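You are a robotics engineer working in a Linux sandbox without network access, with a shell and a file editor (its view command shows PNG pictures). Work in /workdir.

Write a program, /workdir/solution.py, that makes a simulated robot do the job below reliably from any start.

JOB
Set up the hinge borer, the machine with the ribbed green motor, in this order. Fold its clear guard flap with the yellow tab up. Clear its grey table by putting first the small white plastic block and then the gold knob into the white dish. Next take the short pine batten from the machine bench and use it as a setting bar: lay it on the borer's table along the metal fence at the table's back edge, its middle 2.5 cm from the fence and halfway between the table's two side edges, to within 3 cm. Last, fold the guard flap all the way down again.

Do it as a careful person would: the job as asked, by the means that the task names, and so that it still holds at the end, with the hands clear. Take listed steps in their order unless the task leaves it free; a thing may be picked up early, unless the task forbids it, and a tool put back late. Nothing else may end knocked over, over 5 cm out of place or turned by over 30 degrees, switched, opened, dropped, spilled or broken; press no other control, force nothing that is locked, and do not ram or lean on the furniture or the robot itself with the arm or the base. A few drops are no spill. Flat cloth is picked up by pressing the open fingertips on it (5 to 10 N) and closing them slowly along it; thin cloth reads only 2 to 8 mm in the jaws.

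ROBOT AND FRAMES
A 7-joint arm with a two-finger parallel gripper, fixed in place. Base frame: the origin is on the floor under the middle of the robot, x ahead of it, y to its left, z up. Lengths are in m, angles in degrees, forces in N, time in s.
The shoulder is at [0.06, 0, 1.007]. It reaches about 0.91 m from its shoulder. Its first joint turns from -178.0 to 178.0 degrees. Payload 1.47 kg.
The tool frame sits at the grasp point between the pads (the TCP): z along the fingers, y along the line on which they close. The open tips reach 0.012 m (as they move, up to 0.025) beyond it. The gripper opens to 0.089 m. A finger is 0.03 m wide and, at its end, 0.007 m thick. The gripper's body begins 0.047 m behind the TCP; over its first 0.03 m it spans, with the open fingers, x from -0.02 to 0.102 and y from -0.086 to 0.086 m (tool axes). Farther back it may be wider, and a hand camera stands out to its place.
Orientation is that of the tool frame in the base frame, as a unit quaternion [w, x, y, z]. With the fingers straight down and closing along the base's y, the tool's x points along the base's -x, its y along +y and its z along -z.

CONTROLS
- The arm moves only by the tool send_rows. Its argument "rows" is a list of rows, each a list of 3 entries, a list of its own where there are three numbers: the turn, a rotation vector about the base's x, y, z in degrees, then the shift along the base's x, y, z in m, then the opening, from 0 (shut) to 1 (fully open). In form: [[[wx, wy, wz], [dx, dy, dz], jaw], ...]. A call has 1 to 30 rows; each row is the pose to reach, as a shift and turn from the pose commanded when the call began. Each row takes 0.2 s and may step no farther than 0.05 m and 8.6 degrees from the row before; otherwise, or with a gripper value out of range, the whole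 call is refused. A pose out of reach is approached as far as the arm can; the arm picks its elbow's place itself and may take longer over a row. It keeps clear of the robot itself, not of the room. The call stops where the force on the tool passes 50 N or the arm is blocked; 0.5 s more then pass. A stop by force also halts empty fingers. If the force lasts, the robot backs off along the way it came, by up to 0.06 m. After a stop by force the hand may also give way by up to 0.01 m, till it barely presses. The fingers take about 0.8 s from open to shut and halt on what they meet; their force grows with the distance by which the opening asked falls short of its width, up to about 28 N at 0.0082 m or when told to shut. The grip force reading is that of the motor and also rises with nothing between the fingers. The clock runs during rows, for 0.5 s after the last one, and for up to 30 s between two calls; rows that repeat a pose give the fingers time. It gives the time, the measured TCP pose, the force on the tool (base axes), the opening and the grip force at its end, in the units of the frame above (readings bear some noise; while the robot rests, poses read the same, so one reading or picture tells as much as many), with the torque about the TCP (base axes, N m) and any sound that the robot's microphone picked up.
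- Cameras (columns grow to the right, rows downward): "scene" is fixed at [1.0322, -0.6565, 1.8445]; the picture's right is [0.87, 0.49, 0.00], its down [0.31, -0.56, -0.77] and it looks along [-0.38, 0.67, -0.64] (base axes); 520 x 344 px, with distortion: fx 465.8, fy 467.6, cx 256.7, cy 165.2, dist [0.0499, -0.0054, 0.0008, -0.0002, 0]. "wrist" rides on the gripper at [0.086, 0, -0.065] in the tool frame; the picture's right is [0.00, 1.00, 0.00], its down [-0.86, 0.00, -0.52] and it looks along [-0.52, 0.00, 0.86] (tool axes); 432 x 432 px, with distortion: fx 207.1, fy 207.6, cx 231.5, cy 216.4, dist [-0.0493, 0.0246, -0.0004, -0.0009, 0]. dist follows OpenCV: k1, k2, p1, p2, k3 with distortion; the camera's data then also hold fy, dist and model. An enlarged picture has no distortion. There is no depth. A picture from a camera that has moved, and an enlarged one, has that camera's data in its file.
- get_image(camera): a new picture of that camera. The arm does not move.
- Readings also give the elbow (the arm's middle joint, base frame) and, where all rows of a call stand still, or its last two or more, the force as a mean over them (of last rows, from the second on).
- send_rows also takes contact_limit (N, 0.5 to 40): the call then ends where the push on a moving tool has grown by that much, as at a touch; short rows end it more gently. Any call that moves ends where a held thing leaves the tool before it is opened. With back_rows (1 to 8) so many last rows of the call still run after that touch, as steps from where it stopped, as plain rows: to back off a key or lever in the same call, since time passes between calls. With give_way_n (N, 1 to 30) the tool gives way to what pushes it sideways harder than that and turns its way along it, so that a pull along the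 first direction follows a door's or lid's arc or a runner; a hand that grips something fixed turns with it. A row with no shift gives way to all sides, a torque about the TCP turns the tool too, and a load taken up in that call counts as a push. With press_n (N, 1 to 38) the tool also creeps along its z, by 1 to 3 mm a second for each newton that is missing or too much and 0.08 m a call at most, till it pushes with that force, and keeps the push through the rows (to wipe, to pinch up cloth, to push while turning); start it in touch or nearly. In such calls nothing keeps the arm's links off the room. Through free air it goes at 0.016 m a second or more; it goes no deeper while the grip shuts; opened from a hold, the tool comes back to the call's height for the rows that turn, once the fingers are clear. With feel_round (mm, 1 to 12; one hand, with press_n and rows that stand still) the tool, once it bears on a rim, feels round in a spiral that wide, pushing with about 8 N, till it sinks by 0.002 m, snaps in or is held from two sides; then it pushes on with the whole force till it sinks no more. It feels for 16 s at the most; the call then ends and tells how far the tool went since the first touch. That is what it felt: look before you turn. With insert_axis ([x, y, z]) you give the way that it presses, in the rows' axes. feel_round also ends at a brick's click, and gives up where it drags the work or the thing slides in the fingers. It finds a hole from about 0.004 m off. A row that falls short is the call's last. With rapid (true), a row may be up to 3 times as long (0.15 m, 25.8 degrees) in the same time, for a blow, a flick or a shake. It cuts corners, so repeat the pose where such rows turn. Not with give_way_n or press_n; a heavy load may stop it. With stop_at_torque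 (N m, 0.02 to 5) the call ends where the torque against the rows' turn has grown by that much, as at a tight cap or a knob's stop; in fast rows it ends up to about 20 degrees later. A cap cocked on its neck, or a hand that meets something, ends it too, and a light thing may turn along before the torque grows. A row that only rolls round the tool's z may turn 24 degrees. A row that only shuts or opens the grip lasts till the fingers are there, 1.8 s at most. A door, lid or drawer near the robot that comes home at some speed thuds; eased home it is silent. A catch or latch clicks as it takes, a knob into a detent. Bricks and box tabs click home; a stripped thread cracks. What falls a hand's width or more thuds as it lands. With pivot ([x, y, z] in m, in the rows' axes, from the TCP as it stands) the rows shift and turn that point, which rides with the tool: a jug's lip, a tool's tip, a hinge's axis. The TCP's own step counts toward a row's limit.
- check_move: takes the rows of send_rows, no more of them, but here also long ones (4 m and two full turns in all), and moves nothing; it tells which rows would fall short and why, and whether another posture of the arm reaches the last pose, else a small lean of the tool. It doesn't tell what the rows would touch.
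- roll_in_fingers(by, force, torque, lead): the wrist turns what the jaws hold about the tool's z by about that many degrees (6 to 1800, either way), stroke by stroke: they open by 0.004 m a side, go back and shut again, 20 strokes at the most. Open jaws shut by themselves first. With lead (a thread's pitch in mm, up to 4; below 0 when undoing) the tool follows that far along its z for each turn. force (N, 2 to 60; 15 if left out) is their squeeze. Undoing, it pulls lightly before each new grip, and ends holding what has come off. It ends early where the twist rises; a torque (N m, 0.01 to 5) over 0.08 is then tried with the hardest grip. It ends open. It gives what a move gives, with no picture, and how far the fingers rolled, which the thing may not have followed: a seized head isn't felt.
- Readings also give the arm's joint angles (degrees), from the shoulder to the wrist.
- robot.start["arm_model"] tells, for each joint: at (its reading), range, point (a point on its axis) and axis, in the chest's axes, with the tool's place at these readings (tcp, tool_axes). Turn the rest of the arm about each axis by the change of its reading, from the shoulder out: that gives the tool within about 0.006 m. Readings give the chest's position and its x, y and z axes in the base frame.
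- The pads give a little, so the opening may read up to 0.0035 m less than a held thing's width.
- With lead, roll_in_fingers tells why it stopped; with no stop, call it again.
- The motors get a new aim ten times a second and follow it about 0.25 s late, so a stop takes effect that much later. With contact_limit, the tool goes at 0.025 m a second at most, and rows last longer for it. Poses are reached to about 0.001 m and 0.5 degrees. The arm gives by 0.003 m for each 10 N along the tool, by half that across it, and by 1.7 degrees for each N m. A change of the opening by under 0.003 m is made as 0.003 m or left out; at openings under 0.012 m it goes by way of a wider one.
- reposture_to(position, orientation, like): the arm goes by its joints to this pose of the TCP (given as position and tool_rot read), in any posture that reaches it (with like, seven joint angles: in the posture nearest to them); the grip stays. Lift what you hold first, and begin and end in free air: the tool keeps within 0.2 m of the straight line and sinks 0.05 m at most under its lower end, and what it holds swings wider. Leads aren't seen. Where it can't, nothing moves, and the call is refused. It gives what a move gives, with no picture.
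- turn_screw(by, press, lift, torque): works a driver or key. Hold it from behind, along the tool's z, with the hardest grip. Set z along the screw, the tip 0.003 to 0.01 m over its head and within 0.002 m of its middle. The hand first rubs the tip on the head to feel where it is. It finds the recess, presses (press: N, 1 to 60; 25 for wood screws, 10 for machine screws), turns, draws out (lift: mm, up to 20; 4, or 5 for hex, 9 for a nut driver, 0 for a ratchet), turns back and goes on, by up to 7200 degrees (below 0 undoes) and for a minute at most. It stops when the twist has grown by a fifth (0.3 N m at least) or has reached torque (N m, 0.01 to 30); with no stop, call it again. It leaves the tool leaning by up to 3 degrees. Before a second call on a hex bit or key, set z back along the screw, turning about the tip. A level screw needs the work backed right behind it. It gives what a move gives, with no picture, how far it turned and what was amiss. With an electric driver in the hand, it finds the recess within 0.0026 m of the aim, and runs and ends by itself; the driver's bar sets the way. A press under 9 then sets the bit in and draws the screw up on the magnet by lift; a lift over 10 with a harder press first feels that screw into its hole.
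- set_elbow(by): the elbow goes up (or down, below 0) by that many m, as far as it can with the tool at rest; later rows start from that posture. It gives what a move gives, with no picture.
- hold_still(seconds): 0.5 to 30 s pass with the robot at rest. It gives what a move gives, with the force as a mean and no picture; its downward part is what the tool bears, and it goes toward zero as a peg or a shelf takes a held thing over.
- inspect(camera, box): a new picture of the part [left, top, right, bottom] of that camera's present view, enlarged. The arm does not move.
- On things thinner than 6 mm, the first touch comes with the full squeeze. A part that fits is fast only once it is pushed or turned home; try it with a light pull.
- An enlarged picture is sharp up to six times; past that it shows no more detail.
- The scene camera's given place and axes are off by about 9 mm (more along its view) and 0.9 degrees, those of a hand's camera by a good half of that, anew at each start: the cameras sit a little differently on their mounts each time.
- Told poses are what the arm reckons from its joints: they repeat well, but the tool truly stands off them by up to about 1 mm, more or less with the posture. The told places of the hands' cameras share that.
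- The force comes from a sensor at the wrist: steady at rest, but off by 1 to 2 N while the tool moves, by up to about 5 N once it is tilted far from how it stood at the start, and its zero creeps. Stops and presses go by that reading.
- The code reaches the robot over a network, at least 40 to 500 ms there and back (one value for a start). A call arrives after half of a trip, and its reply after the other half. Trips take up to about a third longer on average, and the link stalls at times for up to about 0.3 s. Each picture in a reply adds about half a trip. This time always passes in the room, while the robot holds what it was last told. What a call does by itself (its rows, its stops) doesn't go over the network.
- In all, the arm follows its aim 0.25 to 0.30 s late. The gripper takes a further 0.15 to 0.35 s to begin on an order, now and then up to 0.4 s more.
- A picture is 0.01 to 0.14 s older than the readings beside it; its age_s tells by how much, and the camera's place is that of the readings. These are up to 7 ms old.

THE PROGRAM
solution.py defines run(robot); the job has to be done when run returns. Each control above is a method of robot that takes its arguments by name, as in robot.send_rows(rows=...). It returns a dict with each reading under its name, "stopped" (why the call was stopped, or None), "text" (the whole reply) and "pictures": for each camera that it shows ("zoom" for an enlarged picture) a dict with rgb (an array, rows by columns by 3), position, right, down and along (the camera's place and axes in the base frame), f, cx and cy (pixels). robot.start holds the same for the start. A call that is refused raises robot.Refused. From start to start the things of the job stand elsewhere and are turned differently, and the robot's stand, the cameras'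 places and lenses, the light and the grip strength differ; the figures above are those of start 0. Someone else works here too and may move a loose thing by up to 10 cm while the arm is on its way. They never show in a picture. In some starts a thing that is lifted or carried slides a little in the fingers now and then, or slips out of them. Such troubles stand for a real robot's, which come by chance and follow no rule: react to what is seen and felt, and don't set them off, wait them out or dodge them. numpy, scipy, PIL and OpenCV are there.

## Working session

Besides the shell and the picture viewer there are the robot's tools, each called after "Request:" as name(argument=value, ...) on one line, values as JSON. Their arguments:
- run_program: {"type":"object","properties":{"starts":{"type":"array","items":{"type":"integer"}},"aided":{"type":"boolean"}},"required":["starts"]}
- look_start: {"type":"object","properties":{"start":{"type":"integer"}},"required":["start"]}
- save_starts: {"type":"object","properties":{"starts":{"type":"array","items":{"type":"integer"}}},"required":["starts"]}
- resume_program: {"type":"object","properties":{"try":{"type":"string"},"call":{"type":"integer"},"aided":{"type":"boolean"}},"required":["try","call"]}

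Start 0 reads:
time: 0.0
position: [0.3131, 0.1939, 1.2606]
tool_rot: [0.0, 0.0, 1.0, 0.0]
contact_force: [0.0, 0.0, 0.0]
moment: [0.0, 0.0, 0.0]
opening: 0.0889
grasp_force: 0.0
joint angles: [52.8, -18.7, -10.3, 85.2, -3.6, 113.2, -138.4]
elbow: [0.0401, -0.0417, 1.301]
chest position: [0.0, 0.0, 1.007]
chest axes: [[1.0, 0.0, 0.0], [0.0, 1.0, 0.0], [0.0, 0.0, 1.0]]
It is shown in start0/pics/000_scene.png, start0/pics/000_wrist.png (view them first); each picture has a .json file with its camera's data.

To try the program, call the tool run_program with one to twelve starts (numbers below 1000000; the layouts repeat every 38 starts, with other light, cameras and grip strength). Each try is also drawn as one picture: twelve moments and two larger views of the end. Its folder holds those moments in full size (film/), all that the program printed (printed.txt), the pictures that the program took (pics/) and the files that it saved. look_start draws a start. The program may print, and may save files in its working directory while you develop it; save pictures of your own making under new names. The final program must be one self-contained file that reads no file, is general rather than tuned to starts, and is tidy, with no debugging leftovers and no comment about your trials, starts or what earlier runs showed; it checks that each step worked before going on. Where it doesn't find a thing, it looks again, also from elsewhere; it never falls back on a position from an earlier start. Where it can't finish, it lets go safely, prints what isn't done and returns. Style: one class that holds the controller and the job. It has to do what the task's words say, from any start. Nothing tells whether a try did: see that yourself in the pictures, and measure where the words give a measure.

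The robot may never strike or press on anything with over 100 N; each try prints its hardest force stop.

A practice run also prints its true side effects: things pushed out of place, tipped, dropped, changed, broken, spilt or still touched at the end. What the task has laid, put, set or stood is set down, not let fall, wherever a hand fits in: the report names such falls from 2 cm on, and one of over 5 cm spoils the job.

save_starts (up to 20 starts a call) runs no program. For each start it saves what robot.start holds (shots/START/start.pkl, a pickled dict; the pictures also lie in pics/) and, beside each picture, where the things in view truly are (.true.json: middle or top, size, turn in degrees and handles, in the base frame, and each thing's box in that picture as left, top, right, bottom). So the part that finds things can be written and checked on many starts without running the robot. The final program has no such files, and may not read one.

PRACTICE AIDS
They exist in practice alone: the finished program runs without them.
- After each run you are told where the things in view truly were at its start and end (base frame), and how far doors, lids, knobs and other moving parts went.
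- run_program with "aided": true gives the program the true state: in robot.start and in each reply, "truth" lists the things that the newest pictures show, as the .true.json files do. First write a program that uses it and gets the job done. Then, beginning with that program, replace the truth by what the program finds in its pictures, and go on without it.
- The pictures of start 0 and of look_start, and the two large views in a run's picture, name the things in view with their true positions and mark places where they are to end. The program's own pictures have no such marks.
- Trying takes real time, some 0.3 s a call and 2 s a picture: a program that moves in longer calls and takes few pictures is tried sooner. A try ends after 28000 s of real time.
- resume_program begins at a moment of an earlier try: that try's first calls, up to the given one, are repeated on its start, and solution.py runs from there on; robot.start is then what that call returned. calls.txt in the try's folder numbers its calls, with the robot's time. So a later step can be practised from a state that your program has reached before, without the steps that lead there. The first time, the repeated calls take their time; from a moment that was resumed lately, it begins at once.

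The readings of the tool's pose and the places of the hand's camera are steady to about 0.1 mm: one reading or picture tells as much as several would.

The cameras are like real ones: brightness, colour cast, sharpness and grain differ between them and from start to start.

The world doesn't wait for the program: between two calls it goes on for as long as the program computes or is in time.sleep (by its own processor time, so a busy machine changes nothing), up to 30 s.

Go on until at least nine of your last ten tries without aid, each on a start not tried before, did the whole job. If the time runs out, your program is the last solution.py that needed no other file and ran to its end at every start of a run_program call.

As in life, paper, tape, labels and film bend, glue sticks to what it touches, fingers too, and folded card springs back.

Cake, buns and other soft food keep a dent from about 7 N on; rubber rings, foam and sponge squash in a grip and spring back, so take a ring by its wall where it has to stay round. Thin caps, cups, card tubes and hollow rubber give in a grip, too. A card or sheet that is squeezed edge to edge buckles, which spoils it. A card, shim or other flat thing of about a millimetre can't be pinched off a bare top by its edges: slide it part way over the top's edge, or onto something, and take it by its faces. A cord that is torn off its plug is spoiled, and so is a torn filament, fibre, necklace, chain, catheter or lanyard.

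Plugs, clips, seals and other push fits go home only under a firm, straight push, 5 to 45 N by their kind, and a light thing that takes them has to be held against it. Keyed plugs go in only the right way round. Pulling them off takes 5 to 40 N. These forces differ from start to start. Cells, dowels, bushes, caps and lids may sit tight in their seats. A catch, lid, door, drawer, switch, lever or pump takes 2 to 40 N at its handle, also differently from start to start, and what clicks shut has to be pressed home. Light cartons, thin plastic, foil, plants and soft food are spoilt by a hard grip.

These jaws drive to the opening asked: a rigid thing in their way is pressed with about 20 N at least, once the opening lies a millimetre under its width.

```bash
cd /workdir; ls -laR . | head -50; cat start0/pics/*.json; nproc; python3 -V; pip list 2>/dev/null
```

```text
.:
total 16
drwxr-xr-x  4 agent agent 4096 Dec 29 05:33 .
drwxr-xr-x 22 root  root  4096 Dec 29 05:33 ..
drwxr-xr-x  2 agent agent 4096 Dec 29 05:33 pics
drwxr-xr-x  3 agent agent 4096 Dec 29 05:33 start0

./pics:
total 8
drwxr-xr-x 2 agent agent 4096 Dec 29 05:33 .
drwxr-xr-x 4 agent agent 4096 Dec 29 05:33 ..

./start0:
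total 12
drwxr-xr-x 3 agent agent 4096 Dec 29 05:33 .
drwxr-xr-x 4 agent agent 4096 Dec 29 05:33 ..
drwxr-xr-x 2 agent agent 4096 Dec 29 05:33 pics

./start0/pics:
total 512
drwxr-xr-x 2 agent agent   4096 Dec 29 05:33 .
drwxr-xr-x 3 agent agent   4096 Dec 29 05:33 ..
-rw-r--r-- 1 agent agent    277 Jan  1  1970 000_scene.json
-rw-r--r-- 1 agent agent 282794 Jan  1  1970 000_scene.png
-rw-r--r-- 1 agent agent    277 Jan  1  1970 000_wrist.json
-rw-r--r-- 1 agent agent 220396 Jan  1  1970 000_wrist.png
{"position": [1.0322, -0.6565, 1.8445], "right": [0.8707, 0.4918, 0.0], "down": [0.3142, -0.5562, -0.7693], "along": [-0.3784, 0.6699, -0.6388], "f": 465.8, "cx": 256.7, "cy": 165.2, "fy": 467.6, "dist": [0.0499, -0.0054, 0.0008, -0.0002, 0], "model": "radial", "age_s": 0.026}{"position": [0.2265, 0.1938, 1.3251], "right": [0.0004, 1.0, -0.0004], "down": [0.8557, -0.0002, 0.5175], "along": [0.5175, -0.0005, -0.8557], "f": 207.1, "cx": 231.5, "cy": 216.4, "fy": 207.6, "dist": [-0.0493, 0.0246, -0.0004, -0.0009, 0], "model": "radial", "age_s": 0.018}2
Python 3.13.15
```

View /workdir/start0/pics/000_scene.png

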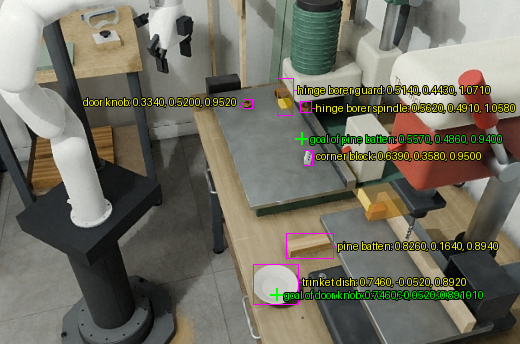

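View /workdir/start0/pics/000_wrist.png

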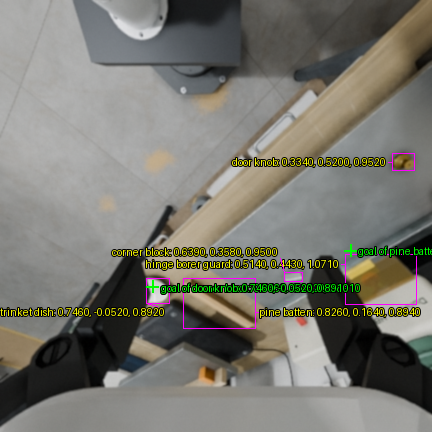

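Request:
save_starts(starts=[0,1,2,3,4,5,6,7,8,9,10,11,12,13,14,15,16,17,18,19])

```text
shots/0: start.pkl, pics/000_scene.true.json, pics/000_wrist.true.json
shots/1: start.pkl, pics/000_scene.true.json, pics/000_wrist.true.json
shots/2: start.pkl, pics/000_scene.true.json, pics/000_wrist.true.json
shots/3: start.pkl, pics/000_scene.true.json, pics/000_wrist.true.json
shots/4: start.pkl, pics/000_scene.true.json, pics/000_wrist.true.json
shots/5: start.pkl, pics/000_scene.true.json, pics/000_wrist.true.json
shots/6: start.pkl, pics/000_scene.true.json, pics/000_wrist.true.json
shots/7: start.pkl, pics/000_scene.true.json, pics/000_wrist.true.json
shots/8: start.pkl, pics/000_scene.true.json, pics/000_wrist.true.json
shots/9: start.pkl, pics/000_scene.true.json, pics/000_wrist.true.json
shots/10: start.pkl, pics/000_scene.true.json, pics/000_wrist.true.json
shots/11: start.pkl, pics/000_scene.true.json, pics/000_wrist.true.json
shots/12: start.pkl, pics/000_scene.true.json, pics/000_wrist.true.json
shots/13: start.pkl, pics/000_scene.true.json, pics/000_wrist.true.json
shots/14: start.pkl, pics/000_scene.true.json, pics/000_wrist.true.json
shots/15: start.pkl, pics/000_scene.true.json, pics/000_wrist.true.json
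shots/16: start.pkl, pics/000_scene.true.json, pics/000_wrist.true.json
shots/17: start.pkl, pics/000_scene.true.json, pics/000_wrist.true.json
shots/18: start.pkl, pics/000_scene.true.json, pics/000_wrist.true.json
shots/19: start.pkl, pics/000_scene.true.json, pics/000_wrist.true.json
```

Request:
save_starts(starts=[20,21,22,23,24,25,26,27,28,29,30,31,32,33,34,35,36,37])

```text
shots/20: start.pkl, pics/000_scene.true.json, pics/000_wrist.true.json
shots/21: start.pkl, pics/000_scene.true.json, pics/000_wrist.true.json
shots/22: start.pkl, pics/000_scene.true.json, pics/000_wrist.true.json
shots/23: start.pkl, pics/000_scene.true.json, pics/000_wrist.true.json
shots/24: start.pkl, pics/000_scene.true.json, pics/000_wrist.true.json
shots/25: start.pkl, pics/000_scene.true.json, pics/000_wrist.true.json
shots/26: start.pkl, pics/000_scene.true.json, pics/000_wrist.true.json
shots/27: start.pkl, pics/000_scene.true.json, pics/000_wrist.true.json
shots/28: start.pkl, pics/000_scene.true.json, pics/000_wrist.true.json
shots/29: start.pkl, pics/000_scene.true.json, pics/000_wrist.true.json
shots/30: start.pkl, pics/000_scene.true.json, pics/000_wrist.true.json
shots/31: start.pkl, pics/000_scene.true.json, pics/000_wrist.true.json
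shots/32: start.pkl, pics/000_scene.true.json, pics/000_wrist.true.json
shots/33: start.pkl, pics/000_scene.true.json, pics/000_wrist.true.json
shots/34: start.pkl, pics/000_scene.true.json, pics/000_wrist.true.json
shots/35: start.pkl, pics/000_scene.true.json, pics/000_wrist.true.json
shots/36: start.pkl, pics/000_scene.true.json, pics/000_wrist.true.json
shots/37: start.pkl, pics/000_scene.true.json, pics/000_wrist.true.json
```

```bash
cd /workdir; ls -R shots/0; cat shots/0/pics/000_scene.true.json; echo; cat shots/0/pics/000_wrist.true.json; python3 -c "
import pickle
s=pickle.load(open('shots/0/start.pkl','rb'))
for k,v in s.items():
    if k=='pictures':
        for c,p in v.items(): print(c,{a:(b if a!='rgb' else b.shape) for a,b in p.items()})
    else: print(k,repr(v))
import cv2,scipy,numpy;print(cv2.__version__,scipy.__version__,numpy.__version__)
"; free -g; python3 -c "import torch"; python3 -c "import sklearn"; python3 -c "import matplotlib"; which gcc g++
```

```text
shots/0:
pics
start.pkl

shots/0/pics:
000_scene.json
000_scene.png
000_scene.true.json
000_wrist.json
000_wrist.png
000_wrist.true.json
{"time_s": 0.0, "things": [{"name": "hinge borer guard", "centre": [0.514, 0.443, 1.071], "handles": [[0.506, 0.435, 1.051]], "moves": "turns", "axis": [-0.71, 0.71, 0.0], "pivot": [0.515, 0.445, 1.105], "now": -0.0, "shut_open": [0.0, 100.0], "box": [277, 78, 293, 115]}, {"name": "corner block", "centre": [0.639, 0.358, 0.95], "size": [0.02, 0.042, 0.02], "yaw": -164.0, "tilt": 0, "foot_top_z": [0.94, 0.96], "box": [303, 150, 312, 165]}, {"name": "trinket dish", "centre": [0.746, -0.052, 0.892], "size": [0.11, 0.11, 0.024], "yaw": -140.0, "tilt": 0, "foot_top_z": [0.88, 0.904], "box": [253, 264, 298, 304]}, {"name": "door knob", "centre": [0.334, 0.52, 0.952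], "size": [0.026, 0.026, 0.025], "yaw": 131.0, "tilt": 0, "foot_top_z": [0.94, 0.965], "box": [243, 99, 252, 108]}, {"name": "pine batten", "centre": [0.826, 0.164, 0.894], "size": [0.29, 0.034, 0.028], "yaw": -135.0, "tilt": 0, "foot_top_z": [0.88, 0.908], "box": [286, 233, 333, 258]}, {"name": "hinge borer table", "top": [0.507, 0.437, 0.94], "size": [0.41, 0.208], "yaw": -45.0}, {"name": "hinge borer spindle", "centre": [0.562, 0.491, 1.058], "moves": "turns", "axis": [0.0, 0.0, -1.0], "pivot": [0.562, 0.491, 1.02], "now": 0.0, "shut_open": [0.0, 360.0], "box": [300, 101, 311, 112]}]}
{"time_s": 0.0, "things": [{"name": "hinge borer guard", "centre": [0.514, 0.443, 1.071], "handles": [[0.506, 0.435, 1.051]], "moves": "turns", "axis": [-0.71, 0.71, 0.0], "pivot": [0.515, 0.445, 1.105], "now": -0.0, "shut_open": [0.0, 100.0], "box": [345, 254, 416, 304]}, {"name": "corner block", "centre": [0.639, 0.358, 0.95], "size": [0.02, 0.042, 0.02], "yaw": -164.0, "tilt": 0, "foot_top_z": [0.94, 0.96], "box": [284, 272, 302, 281]}, {"name": "trinket dish", "centre": [0.746, -0.052, 0.892], "size": [0.11, 0.11, 0.024], "yaw": -140.0, "tilt": 0, "foot_top_z": [0.88, 0.904], "box": [146, 278, 169, 303]}, {"name": "door knob", "centre": [0.334, 0.52, 0.952], "size": [0.026, 0.026, 0.025], "yaw": 131.0, "tilt": 0, "foot_top_z": [0.94, 0.965], "box": [392, 153, 414, 170]}, {"name": "pine batten", "centre": [0.826, 0.164, 0.894], "size": [0.29, 0.034, 0.028], "yaw": -135.0, "tilt": 0, "foot_top_z": [0.88, 0.908], "box": [183, 278, 255, 328]}, {"name": "hinge borer table", "top": [0.507, 0.437, 0.94], "size": [0.41, 0.208], "yaw": -45.0}, {"name": "hinge borer spindle", "centre": [0.562, 0.491, 1.058], "moves": "turns", "axis": [0.0, 0.0, -1.0], "pivot": [0.562, 0.491, 1.02], "now": 0.0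, "shut_open": [0.0, 360.0]}]}stopped None
text 'time: 0.0\nposition: [0.3131, 0.1939, 1.2606]\ntool_rot: [0.0, 0.0, 1.0, 0.0]\ncontact_force: [0.0, 0.0, 0.0]\nmoment: [0.0, 0.0, 0.0]\nopening: 0.0889\ngrasp_force: 0.0\njoint angles: [52.8, -18.7, -10.3, 85.2, -3.6, 113.2, -138.4]\nelbow: [0.0401, -0.0417, 1.301]\nchest position: [0.0, 0.0, 1.007]\nchest axes: [[1.0, 0.0, 0.0], [0.0, 1.0, 0.0], [0.0, 0.0, 1.0]]'
time 0.0
position [0.3131, 0.1939, 1.2606]
tool_rot [0.0, 0.0, 1.0, 0.0]
contact_force [0.0, 0.0, 0.0]
moment [0.0, 0.0, 0.0]
opening 0.0889
grasp_force 0.0
joint angles [52.8, -18.7, -10.3, 85.2, -3.6, 113.2, -138.4]
elbow [0.0401, -0.0417, 1.301]
chest position [0.0, 0.0, 1.007]
chest axes [[1.0, 0.0, 0.0], [0.0, 1.0, 0.0], [0.0, 0.0, 1.0]]
scene {'position': array([ 1.0322, -0.6565,  1.8445]), 'right': array([0.8707, 0.4918, 0.    ]), 'down': array([ 0.3142, -0.5562, -0.7693]), 'along': array([-0.3784,  0.6699, -0.6388]), 'f': 465.8, 'cx': 256.7, 'cy': 165.2, 'fy': 467.6, 'dist': array([ 0.0499, -0.0054,  0.0008, -0.0002,  0.    ]), 'model': 'radial', 'age_s': 0.026, 'rgb': (344, 520, 3)}
wrist {'position': array([0.2265, 0.1938, 1.3251]), 'right': array([ 4.e-04,  1.e+00, -4.e-04]), 'down': array([ 8.557e-01, -2.000e-04,  5.175e-01]), 'along': array([ 5.175e-01, -5.000e-04, -8.557e-01]), 'f': 207.1, 'cx': 231.5, 'cy': 216.4, 'fy': 207.6, 'dist': array([-0.0493,  0.0246, -0.0004, -0.0009,  0.    ]), 'model': 'radial', 'age_s': 0.018, 'rgb': (432, 432, 3)}
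arm_model {'at': [52.8, -18.72, -10.33, 85.16, -3.61, 113.21, -138.42], 'range': [[-175.0, 175.0], [-116.0, 118.0], [-175.0, 175.0], [-3.0, 181.0], [-175.0, 175.0], [-95.0, 178.0], [-175.0, 175.0]], 'point': [[0.06, 0.0, 0.0], [0.06, 0.0, 0.0], [0.0032, -0.0749, 0.2775], [0.0402, -0.0416, 0.2941], [0.256, 0.1434, 0.5003], [0.256, 0.1434, 0.5003], [0.3129, 0.1939, 0.4033]], 'axis': [[0.0, 0.0, 1.0], [-0.7965, 0.6046, 0.0], [-0.194, -0.2556, 0.9471], [-0.681, 0.73, 0.0575], [0.6872, 0.61, 0.3945], [-0.6637, 0.748, -0.0004], [0.0005, -0.0001, -1.0]], 'slides': [False, False, False, False, False, False, False], 'tcp': [0.313, 0.1938, 0.2535], 'tool_axes': [[-1.0, -0.0001, -0.0005], [-0.0001, 1.0, -0.0001], [0.0005, -0.0001, -1.0]]}
4.12.0 1.16.1 2.3.5
               total        used        free      shared  buff/cache   available
Mem:               3           0           3           0           0           3
Swap:              0           0           0Traceback (most recent call last):
  File "<string>", line 1, in <module>
    import torch
ModuleNotFoundError: No module named 'torch'
Traceback (most recent call last):
  File "<string>", line 1, in <module>
    import sklearn
ModuleNotFoundError: No module named 'sklearn'
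Traceback (most recent call last):
  File "<string>", line 1, in <module>
    import matplotlib
ModuleNotFoundError: No module named 'matplotlib'
which: no gcc in (/usr/local/sbin:/usr/local/bin:/usr/sbin:/usr/bin:/sbin:/bin)
which: no g++ in (/usr/local/sbin:/usr/local/bin:/usr/sbin:/usr/bin:/sbin:/bin)
```

```bash
cd /workdir; mkdir -p dev; cat > dev/ov.py <<'E'
import pickle,json,numpy as np,cv2
for i in range(38):
    s=pickle.load(open(f'shots/{i}/start.pkl','rb'))
    T={}
    for c in ('scene','wrist'):
        for t in json.load(open(f'shots/{i}/pics/000_{c}.true.json'))['things']: T.setdefault(t['name'],t)
    print(i,'tcp',s['position'],s['tool_rot'],'chest',s['chest position'],'cam',s['pictures']['scene']['position'],s['pictures']['scene']['rgb'].shape,s['pictures']['scene']['f'],s['pictures']['wrist']['rgb'].shape,s['pictures']['wrist']['f'])
    for n,t in T.items():
        if 'spindle' in n: print('   ',n,t['centre'],t['pivot']);continue
        print('   ',n,{k:v for k,v in t.items() if k not in('name','box','moves','tilt','foot_top_z')})
E
python3 dev/ov.py | head -130
```

```text
0 tcp [0.3131, 0.1939, 1.2606] [0.0, 0.0, 1.0, 0.0] chest [0.0, 0.0, 1.007] cam [ 1.0322 -0.6565  1.8445] (344, 520, 3) 465.8 (432, 432, 3) 207.1
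    hinge borer guard {'centre': [0.514, 0.443, 1.071], 'handles': [[0.506, 0.435, 1.051]], 'axis': [-0.71, 0.71, 0.0], 'pivot': [0.515, 0.445, 1.105], 'now': -0.0, 'shut_open': [0.0, 100.0]}
    corner block {'centre': [0.639, 0.358, 0.95], 'size': [0.02, 0.042, 0.02], 'yaw': -164.0}
    trinket dish {'centre': [0.746, -0.052, 0.892], 'size': [0.11, 0.11, 0.024], 'yaw': -140.0}
    door knob {'centre': [0.334, 0.52, 0.952], 'size': [0.026, 0.026, 0.025], 'yaw': 131.0}
    pine batten {'centre': [0.826, 0.164, 0.894], 'size': [0.29, 0.034, 0.028], 'yaw': -135.0}
    hinge borer table {'top': [0.507, 0.437, 0.94], 'size': [0.41, 0.208], 'yaw': -45.0}
    hinge borer spindle [0.562, 0.491, 1.058] [0.562, 0.491, 1.02]
1 tcp [0.2806, 0.155, 1.2734] [0.001, -0.001, 1.0, 0.0] chest [-0.0, -0.0, 1.0071] cam [ 0.3817 -0.5151  1.5624] (344, 520, 3) 356.2 (432, 432, 3) 207.1
    hinge borer guard {'centre': [0.514, 0.302, 1.071], 'handles': [[0.506, 0.293, 1.051]], 'axis': [-0.71, 0.71, 0.0], 'pivot': [0.515, 0.303, 1.105], 'now': -0.0, 'shut_open': [0.0, 100.0]}
    corner block {'centre': [0.484, 0.313, 0.95], 'size': [0.02, 0.042, 0.02], 'yaw': -119.0}
    trinket dish {'centre': [0.692, -0.132, 0.892], 'size': [0.11, 0.11, 0.024], 'yaw': -5.0}
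    door knob {'centre': [0.469, 0.391, 0.952], 'size': [0.026, 0.026, 0.025], 'yaw': -7.0}
    pine batten {'centre': [0.815, 0.105, 0.894], 'size': [0.29, 0.034, 0.028], 'yaw': -135.0}
    hinge borer table {'top': [0.507, 0.295, 0.94], 'size': [0.41, 0.208], 'yaw': -45.0}
    hinge borer head {'centre': [0.619, 0.407, 1.193], 'axis': [0.0, 0.0, -1.0], 'now': -0.0, 'shut_open': [0.0, 0.075]}
2 tcp [0.4277, -0.0124, 1.2096] [0.0, -0.001, 1.0, 0.0] chest [-0.0, -0.0001, 1.007] cam [ 0.467  -0.8701  1.531 ] (344, 520, 3) 325.1 (432, 432, 3) 207.1
    hinge borer guard {'centre': [0.577, 0.05, 1.071], 'handles': [[0.565, 0.05, 1.051]], 'axis': [0.0, 1.0, 0.0], 'pivot': [0.579, 0.05, 1.105], 'now': -0.0, 'shut_open': [0.0, 100.0]}
    corner block {'centre': [0.574, -0.142, 0.95], 'size': [0.02, 0.042, 0.02], 'yaw': -86.0}
    trinket dish {'centre': [0.395, -0.419, 0.892], 'size': [0.11, 0.11, 0.024], 'yaw': 149.0}
    door knob {'centre': [0.51, 0.105, 0.952], 'size': [0.026, 0.026, 0.025], 'yaw': 50.0}
    pine batten {'centre': [0.516, -0.298, 0.894], 'size': [0.29, 0.034, 0.028], 'yaw': -180.0}
    hinge borer table {'top': [0.567, 0.05, 0.94], 'size': [0.41, 0.208], 'yaw': -90.0}
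    hinge borer spindle [0.645, 0.05, 1.058] [0.645, 0.05, 1.02]
    hinge borer head {'centre': [0.726, 0.05, 1.193], 'axis': [0.0, 0.0, -1.0], 'now': -0.0, 'shut_open': [0.0, 0.075]}
    hinge borer switch {'centre': [0.696, -0.155, 1.004], 'handles': [[0.69, -0.155, 1.0]], 'axis': [0.0, 1.0, 0.0], 'pivot': [0.71, -0.155, 1.01], 'now': -0.0, 'shut_open': [0.0, 50.0]}
3 tcp [0.3881, -0.0548, 1.2096] [0.0, 0.0, 1.0, 0.001] chest [-0.0, -0.0001, 1.0068] cam [ 0.3635 -1.0186  1.9476] (344, 520, 3) 472.5 (432, 432, 3) 207.1
    hinge borer guard {'centre': [0.577, 0.0, 1.071], 'handles': [[0.565, 0.0, 1.051]], 'axis': [0.0, 1.0, 0.0], 'pivot': [0.579, 0.0, 1.105], 'now': -0.0, 'shut_open': [0.0, 100.0]}
    corner block {'centre': [0.501, -0.199, 0.95], 'size': [0.02, 0.042, 0.02], 'yaw': 56.0}
    trinket dish {'centre': [0.442, -0.46, 0.892], 'size': [0.11, 0.11, 0.024], 'yaw': 103.0}
    door knob {'centre': [0.519, 0.078, 0.952], 'size': [0.026, 0.026, 0.025], 'yaw': 51.0}
    pine batten {'centre': [0.527, -0.352, 0.894], 'size': [0.29, 0.034, 0.028], 'yaw': -180.0}
    hinge borer table {'top': [0.567, 0.0, 0.94], 'size': [0.41, 0.208], 'yaw': -90.0}
    hinge borer spindle [0.645, 0.0, 1.058] [0.645, 0.0, 1.02]
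    hinge borer head {'centre': [0.726, 0.0, 1.193], 'axis': [0.0, 0.0, -1.0], 'now': -0.0, 'shut_open': [0.0, 0.075]}
    hinge borer switch {'centre': [0.697, -0.205, 1.004], 'handles': [[0.69, -0.205, 1.0]], 'axis': [0.0, 1.0, 0.0], 'pivot': [0.71, -0.205, 1.01], 'now': -0.0, 'shut_open': [0.0, 50.0]}
    hinge borer feed lever {'centre': [0.689, -0.163, 1.509], 'handles': [[0.564, -0.166, 1.596]], 'axis': [0.0, -1.0, 0.0], 'pivot': [0.83, -0.136, 1.41], 'now': -0.0, 'shut_open': [0.0, 50.0]}
4 tcp [0.2645, -0.2728, 1.262] [0.001, 0.0, 1.0, 0.002] chest [0.0, -0.0001, 1.0068] cam [0.6648 0.5294 1.8689] (344, 520, 3) 472.5 (432, 432, 3) 207.1
    hinge borer guard {'centre': [0.514, -0.302, 1.071], 'handles': [[0.506, -0.293, 1.051]], 'axis': [0.71, 0.71, 0.0], 'pivot': [0.515, -0.303, 1.105], 'now': -0.0, 'shut_open': [0.0, 100.0]}
    corner block {'centre': [0.491, -0.38, 0.95], 'size': [0.02, 0.042, 0.02], 'yaw': -100.0}
    trinket dish {'centre': [0.123, -0.532, 0.892], 'size': [0.11, 0.11, 0.024], 'yaw': -78.0}
    door knob {'centre': [0.63, -0.275, 0.952], 'size': [0.026, 0.026, 0.025], 'yaw': 137.0}
    pine batten {'centre': [0.31, -0.699, 0.894], 'size': [0.29, 0.034, 0.028], 'yaw': 135.0}
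    hinge borer table {'top': [0.507, -0.295, 0.94], 'size': [0.41, 0.208], 'yaw': -135.0}
    hinge borer spindle [0.562, -0.35, 1.058] [0.562, -0.35, 1.02]
    hinge borer head {'centre': [0.619, -0.407, 1.193], 'axis': [0.0, 0.0, -1.0], 'now': -0.0, 'shut_open': [0.0, 0.075]}
    hinge borer switch {'centre': [0.454, -0.531, 1.004], 'handles': [[0.449, -0.527, 1.0]], 'axis': [0.71, 0.71, 0.0], 'pivot': [0.463, -0.541, 1.01], 'now': -0.0, 'shut_open': [0.0, 50.0]}
5 tcp [0.2885, -0.1396, 1.2976] [0.0, 0.0, 1.0, 0.0] chest [0.0, -0.0001, 1.007] cam [0.1741 0.8068 1.7537] (344, 520, 3) 472.5 (432, 432, 3) 207.1
    hinge borer guard {'centre': [0.677, -0.05, 1.071], 'handles': [[0.665, -0.05, 1.051]], 'axis': [0.0, 1.0, 0.0], 'pivot': [0.679, -0.05, 1.105], 'now': -0.0, 'shut_open': [0.0, 100.0]}
    corner block {'centre': [0.629, -0.1, 0.95], 'size': [0.02, 0.042, 0.02], 'yaw': 77.0}
    trinket dish {'centre': [0.497, -0.479, 0.892], 'size': [0.11, 0.11, 0.024], 'yaw': -66.0}
    door knob {'centre': [0.655, 0.082, 0.952], 'size': [0.026, 0.026, 0.025], 'yaw': 86.0}
    pine batten {'centre': [0.741, -0.498, 0.894], 'size': [0.29, 0.034, 0.028], 'yaw': 180.0}
    hinge borer table {'top': [0.668, -0.05, 0.94], 'size': [0.41, 0.208], 'yaw': -90.0}
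6 tcp [0.3167, -0.2304, 1.2566] [-0.001, 0.001, 1.0, 0.001] chest [0.0, 0.0001, 1.007] cam [0.6712 0.2939 1.5825] (344, 520, 3) 442.8 (432, 432, 3) 207.1
    hinge borer guard {'centre': [0.584, -0.372, 1.071], 'handles': [[0.576, -0.364, 1.051]], 'axis': [0.71, 0.71, 0.0], 'pivot': [0.586, -0.374, 1.105], 'now': -0.0, 'shut_open': [0.0, 100.0]}
    corner block {'centre': [0.438, -0.398, 0.95], 'size': [0.02, 0.042, 0.02], 'yaw': -118.0}
    trinket dish {'centre': [0.199, -0.578, 0.892], 'size': [0.11, 0.11, 0.024], 'yaw': 60.0}
    door knob {'centre': [0.671, -0.329, 0.952], 'size': [0.026, 0.026, 0.025], 'yaw': -122.0}
    pine batten {'centre': [0.41, -0.778, 0.894], 'size': [0.29, 0.034, 0.028], 'yaw': 135.0}
    hinge borer table {'top': [0.578, -0.366, 0.94], 'size': [0.41, 0.208], 'yaw': -135.0}
    hinge borer spindle [0.633, -0.421, 1.058] [0.633, -0.421, 1.02]
7 tcp [-0.0538, -0.3155, 1.2621] [-0.001, -0.001, 1.0, 0.001] chest [-0.0001, -0.0002, 1.007] cam [0.659  0.7056 2.1306] (344, 520, 3) 472.5 (432, 432, 3) 207.1
    hinge borer guard {'centre': [0.514, -0.514, 1.071], 'handles': [[0.505, -0.506, 1.051]], 'axis': [0.71, 0.71, 0.0], 'pivot': [0.515, -0.516, 1.105], 'now': -0.0, 'shut_open': [0.0, 100.0]}
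    corner block {'centre': [0.344, -0.603, 0.95], 'size': [0.02, 0.042, 0.02], 'yaw': 64.0}
    trinket dish {'centre': [0.021, -0.744, 0.892], 'size': [0.11, 0.11, 0.024], 'yaw': -175.0}
    door knob {'centre': [0.629, -0.482, 0.952], 'size': [0.026, 0.026, 0.025], 'yaw': 99.0}
    pine batten {'centre': [0.248, -0.763, 0.894], 'size': [0.29, 0.034, 0.028], 'yaw': 135.0}
    hinge borer table {'top': [0.507, -0.507, 0.94], 'size': [0.41, 0.208], 'yaw': -135.0}
8 tcp [0.0347, -0.3838, 1.2484] [0.0, 0.0, 1.0, 0.0] chest [-0.0001, 0.0001, 1.007] cam [-0.5308 -1.1054  1.7723] (344, 520, 3) 472.5 (432, 432, 3) 207.1
    hinge borer guard {'centre': [0.443, -0.443, 1.071], 'handles': [[0.435, -0.435, 1.051]], 'axis': [0.71, 0.71, 0.0], 'pivot': [0.445, -0.445, 1.105], 'now': -0.0, 'shut_open': [0.0, 100.0]}
    corner block {'centre': [0.354, -0.633, 0.95], 'size': [0.02, 0.042, 0.02], 'yaw': -50.0}
    trinket dish {'centre': [0.032, -0.664, 0.892], 'size': [0.11, 0.11, 0.024], 'yaw': 160.0}
    door knob {'centre': [0.595, -0.401, 0.952], 'size': [0.026, 0.026, 0.025], 'yaw': -134.0}
    pine batten {'centre': [0.166, -0.623, 0.894], 'size': [0.29, 0.034, 0.028], 'yaw': 135.0}
    hinge borer table {'top': [0.437, -0.437, 0.94], 'size': [0.41, 0.208], 'yaw': -135.0}
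9 tcp [0.305, 0.2459, 1.2486] [0.0, -0.001, 1.0, -0.001] chest [-0.0001, 0.0, 1.007] cam [ 0.6578 -0.2362  1.7377] (344, 520, 3) 294.5 (432, 432, 3) 207.1
    hinge borer guard {'centre': [0.302, 0.514, 1.071], 'handles': [[0.293, 0.506, 1.051]], 'axis': [-0.71, 0.71, 0.0], 'pivot': [0.303, 0.515, 1.105], 'now': -0.0, 'shut_open': [0.0, 100.0]}
    corner block {'centre': [0.439, 0.446, 0.95], 'size': [0.02, 0.042, 0.02], 'yaw': 54.0}
    trinket dish {'centre': [0.566, 0.013, 0.892], 'size': [0.11, 0.11, 0.024], 'yaw': -49.0}
    pine batten {'centre': [0.552, 0.327, 0.894], 'size': [0.29, 0.034, 0.028], 'yaw': -135.0}
    hinge borer table {'top': [0.295, 0.507, 0.94], 'size': [0.41, 0.208], 'yaw': -45.0}
    hinge borer spindle [0.35, 0.562, 1.058] [0.35, 0.562, 1.02]
    hinge borer head {'centre': [0.407, 0.619, 1.193], 'axis': [0.0, 0.0, -1.0], 'now': -0.0, 'shut_open': [0.0, 0.075]}
    hinge borer switch {'centre': [0.531, 0.454, 1.004], 'handles': [[0.527, 0.449, 1.0]], 'axis': [-0.71, 0.71, 0.0], 'pivot': [0.541, 0.463, 1.01], 'now': -0.0, 'shut_open': [0.0, 50.0]}
    hinge borer feed lever {'centre': [0.496, 0.478, 1.509], 'handles': [[0.41, 0.387, 1.596]], 'axis': [0.71, -0.71, 0.0], 'pivot': [0.577, 0.597, 1.41], 'now': -0.0, 'shut_open': [0.0, 50.0]}
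10 tcp [0.2893, 0.1372, 1.2863] [-0.001, 0.0, 1.0, -0.001] chest [-0.0001, 0.0, 1.007] cam [ 0.2607 -0.8459  1.6375] (344, 520, 3) 321.1 (432, 432, 3) 207.1
    hinge borer guard {'centre': [0.627, 0.0, 1.071], 'handles': [[0.615, 0.0, 1.051]], 'axis': [0.0, 1.0, 0.0], 'pivot': [0.629, 0.0, 1.105], 'now': -0.0, 'shut_open': [0.0, 100.0]}
    corner block {'centre': [0.513, -0.082, 0.95], 'size': [0.02, 0.042, 0.02], 'yaw': -31.0}
    trinket dish {'centre': [0.44, -0.521, 0.892], 'size': [0.11, 0.11, 0.024], 'yaw': 17.0}
    door knob {'centre': [0.699, 0.014, 0.952], 'size': [0.026, 0.026, 0.025], 'yaw': -45.0}
    pine batten {'centre': [0.652, -0.324, 0.894], 'size': [0.29, 0.034, 0.028], 'yaw': -180.0}
    hinge borer table {'top': [0.617, 0.0, 0.94], 'size': [0.41, 0.208], 'yaw': -90.0}
11 tcp [0.1932, -0.3409, 1.2414] [0.0, 0.001, 1.0, 0.0] chest [0.0001, -0.0001, 1.0072] cam [-0.181  -0.7535  1.7793] (344, 520, 3) 326.9 (432, 432, 3) 207.1
    hinge borer guard {'centre': [0.478, -0.478, 1.071], 'handles': [[0.47, -0.47, 1.051]], 'axis': [0.71, 0.71, 0.0], 'pivot': [0.48, -0.48, 1.105], 'now': -0.0, 'shut_open': [0.0, 100.0]}
    corner block {'centre': [0.457, -0.417, 0.95], 'size': [0.02, 0.042, 0.02], 'yaw': -90.0}
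    trinket dish {'centre': [0.07, -0.694, 0.892], 'size': [0.11, 0.11, 0.024], 'yaw': -135.0}
    door knob {'centre': [0.586, -0.289, 0.952], 'size': [0.026, 0.026, 0.025], 'yaw': -68.0}
    pine batten {'centre': [0.24, -0.702, 0.894], 'size': [0.29, 0.034, 0.028], 'yaw': 135.0}
    hinge borer table {'top': [0.472, -0.472, 0.94], 'size': [0.41, 0.208], 'yaw': -135.0}
    hinge borer spindle [0.527, -0.527, 1.058] [0.527, -0.527, 1.02]
12 tcp [0.3092, 0.2405, 1.2535] [0.0, 0.0, 1.0, 0.0] chest [-0.0, 0.0001, 1.0069] cam [-0.2574  0.3327  1.8569] (344, 520, 3) 472.5 (432, 432, 3) 207.1
    hinge borer guard {'centre': [0.16, 0.655, 1.071], 'handles': [[0.152, 0.647, 1.051]], 'axis': [-0.71, 0.71, 0.0], 'pivot': [0.162, 0.657, 1.105], 'now': -0.0, 'shut_open': [0.0, 100.0]}
    corner block {'centre': [0.272, 0.518, 0.95], 'size': [0.02, 0.042, 0.02], 'yaw': -129.0}
    trinket dish {'centre': [0.434, 0.11, 0.892], 'size': [0.11, 0.11, 0.024], 'yaw': -25.0}
    door knob {'centre': [0.188, 0.624, 0.952], 'size': [0.026, 0.026, 0.025], 'yaw': 61.0}
    pine batten {'centre': [0.496, 0.431, 0.894], 'size': [0.29, 0.034, 0.028], 'yaw': -135.0}
    hinge borer table {'top': [0.154, 0.649, 0.94], 'size': [0.41, 0.208], 'yaw': -45.0}
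    pillar drill spindle [0.636, 0.24, 1.217] [0.636, 0.24, 1.125]
    hinge borer switch {'centre': [0.39, 0.595, 1.004], 'handles': [[0.385, 0.59, 1.0]], 'axis': [-0.71, 0.71, 0.0], 'pivot': [0.4, 0.605, 1.01], 'now': -0.0, 'shut_open': [0.0, 50.0]}
13 tcp [0.3562, -0.1622, 1.2679] [0.0, 0.0, 1.0, 0.0] chest [-0.0001, -0.0001, 1.007] cam [-0.0328 -0.4835  1.7561] (344, 520, 3) 315.0 (432, 432, 3) 207.1
    hinge borer guard {'centre': [0.655, -0.302, 1.071], 'handles': [[0.647, -0.294, 1.051]], 'axis': [0.71, 0.71, 0.0], 'pivot': [0.657, -0.303, 1.105], 'now': -0.0, 'shut_open': [0.0, 100.0]}
    corner block {'centre': [0.537, -0.383, 0.95], 'size': [0.02, 0.042, 0.02], 'yaw': -57.0}
    trinket dish {'centre': [0.245, -0.48, 0.892], 'size': [0.11, 0.11, 0.024], 'yaw': -20.0}
    door knob {'centre': [0.768, -0.115, 0.952], 'size': [0.026, 0.026, 0.025], 'yaw': -152.0}
    pine batten {'centre': [0.373, -0.446, 0.894], 'size': [0.29, 0.034, 0.028], 'yaw': 135.0}
    hinge borer table {'top': [0.649, -0.295, 0.94], 'size': [0.41, 0.208], 'yaw': -135.0}
14 tcp [0.3072, 0.2423, 1.2849] [0.001, -0.001, 1.0, 0.0] chest [0.0001, -0.0001, 1.007] cam [ 0.2825 -0.4675  1.6156] (344, 520, 3) 329.9 (432, 432, 3) 207.1
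    hinge borer guard {'centre': [0.626, 0.3, 1.071], 'handles': [[0.615, 0.3, 1.051]], 'axis': [0.0, 1.0, 0.0], 'pivot': [0.629, 0.3, 1.105], 'now': -0.0, 'shut_open': [0.0, 100.0]}
    corner block {'centre': [0.663, 0.195, 0.95], 'size': [0.02, 0.042, 0.02], 'yaw': -31.0}
    trinket dish {'centre': [0.51, -0.147, 0.892], 'size': [0.11, 0.11, 0.024], 'yaw': -10.0}
    door knob {'centre': [0.701, 0.312, 0.952], 'size': [0.026, 0.026, 0.025], 'yaw': 173.0}
    pine batten {'centre': [0.682, -0.046, 0.894], 'size': [0.29, 0.034, 0.028], 'yaw': -180.0}
    hinge borer table {'top': [0.617, 0.3, 0.94], 'size': [0.41, 0.208], 'yaw': -90.0}
15 tcp [0.3197, 0.0201, 1.3126] [0.0, 0.0, 1.0, -0.001] chest [0.0, -0.0001, 1.0071] cam [0.3742 0.5733 1.5883] (344, 520, 3) 421.9 (432, 432, 3) 207.1
    hinge borer guard {'centre': [0.577, 0.0, 1.071], 'handles': [[0.565, 0.0, 1.051]], 'axis': [0.0, 1.0, 0.0], 'pivot': [0.579, 0.0, 1.105], 'now': -0.0, 'shut_open': [0.0, 100.0]}
    corner block {'centre': [0.607, -0.169, 0.95], 'size': [0.02, 0.042, 0.02], 'yaw': 154.0}
    trinket dish {'centre': [0.383, -0.551, 0.892], 'size': [0.11, 0.11, 0.024], 'yaw': -76.0}
    door knob {'centre': [0.554, 0.158, 0.952], 'size': [0.026, 0.026, 0.025], 'yaw': 134.0}
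    pine batten {'centre': [0.646, -0.409, 0.894], 'size': [0.29, 0.034, 0.028], 'yaw': -180.0}Traceback (most recent call last):
  File "/workdir/dev/ov.py", line 10, in <module>
    print('   ',n,{k:v for k,v in t.items() if k not in('name','box','moves','tilt','foot_top_z')})
    ~~~~~^^^^^^^^^^^^^^^^^^^^^^^^^^^^^^^^^^^^^^^^^^^^^^^^^^^^^^^^^^^^^^^^^^^^^^^^^^^^^^^^^^^^^^^^^^
BrokenPipeError: [Errno 32] Broken pipe
```

```bash
cd /workdir; cat > dev/mont.py <<'E'
import pickle,json,numpy as np,cv2
for k in range(0,38,12):
    ims=[]
    for i in range(k,k+12):
        if i<38:
            s=pickle.load(open(f'shots/{i}/start.pkl','rb'))
            im=cv2.resize(s['pictures']['scene']['rgb'][:,:,::-1].copy(),(520,344))
            cv2.putText(im,str(i),(5,25),0,0.9,(0,0,255),2)
        else: im=np.zeros((344,520,3),np.uint8)
        ims.append(im)
    cv2.imwrite(f'dev/m{k}.png',np.vstack([np.hstack(ims[r*3:r*3+3]) for r in range(4)]))
E
python3 dev/mont.py
```

```text
(no output)
```

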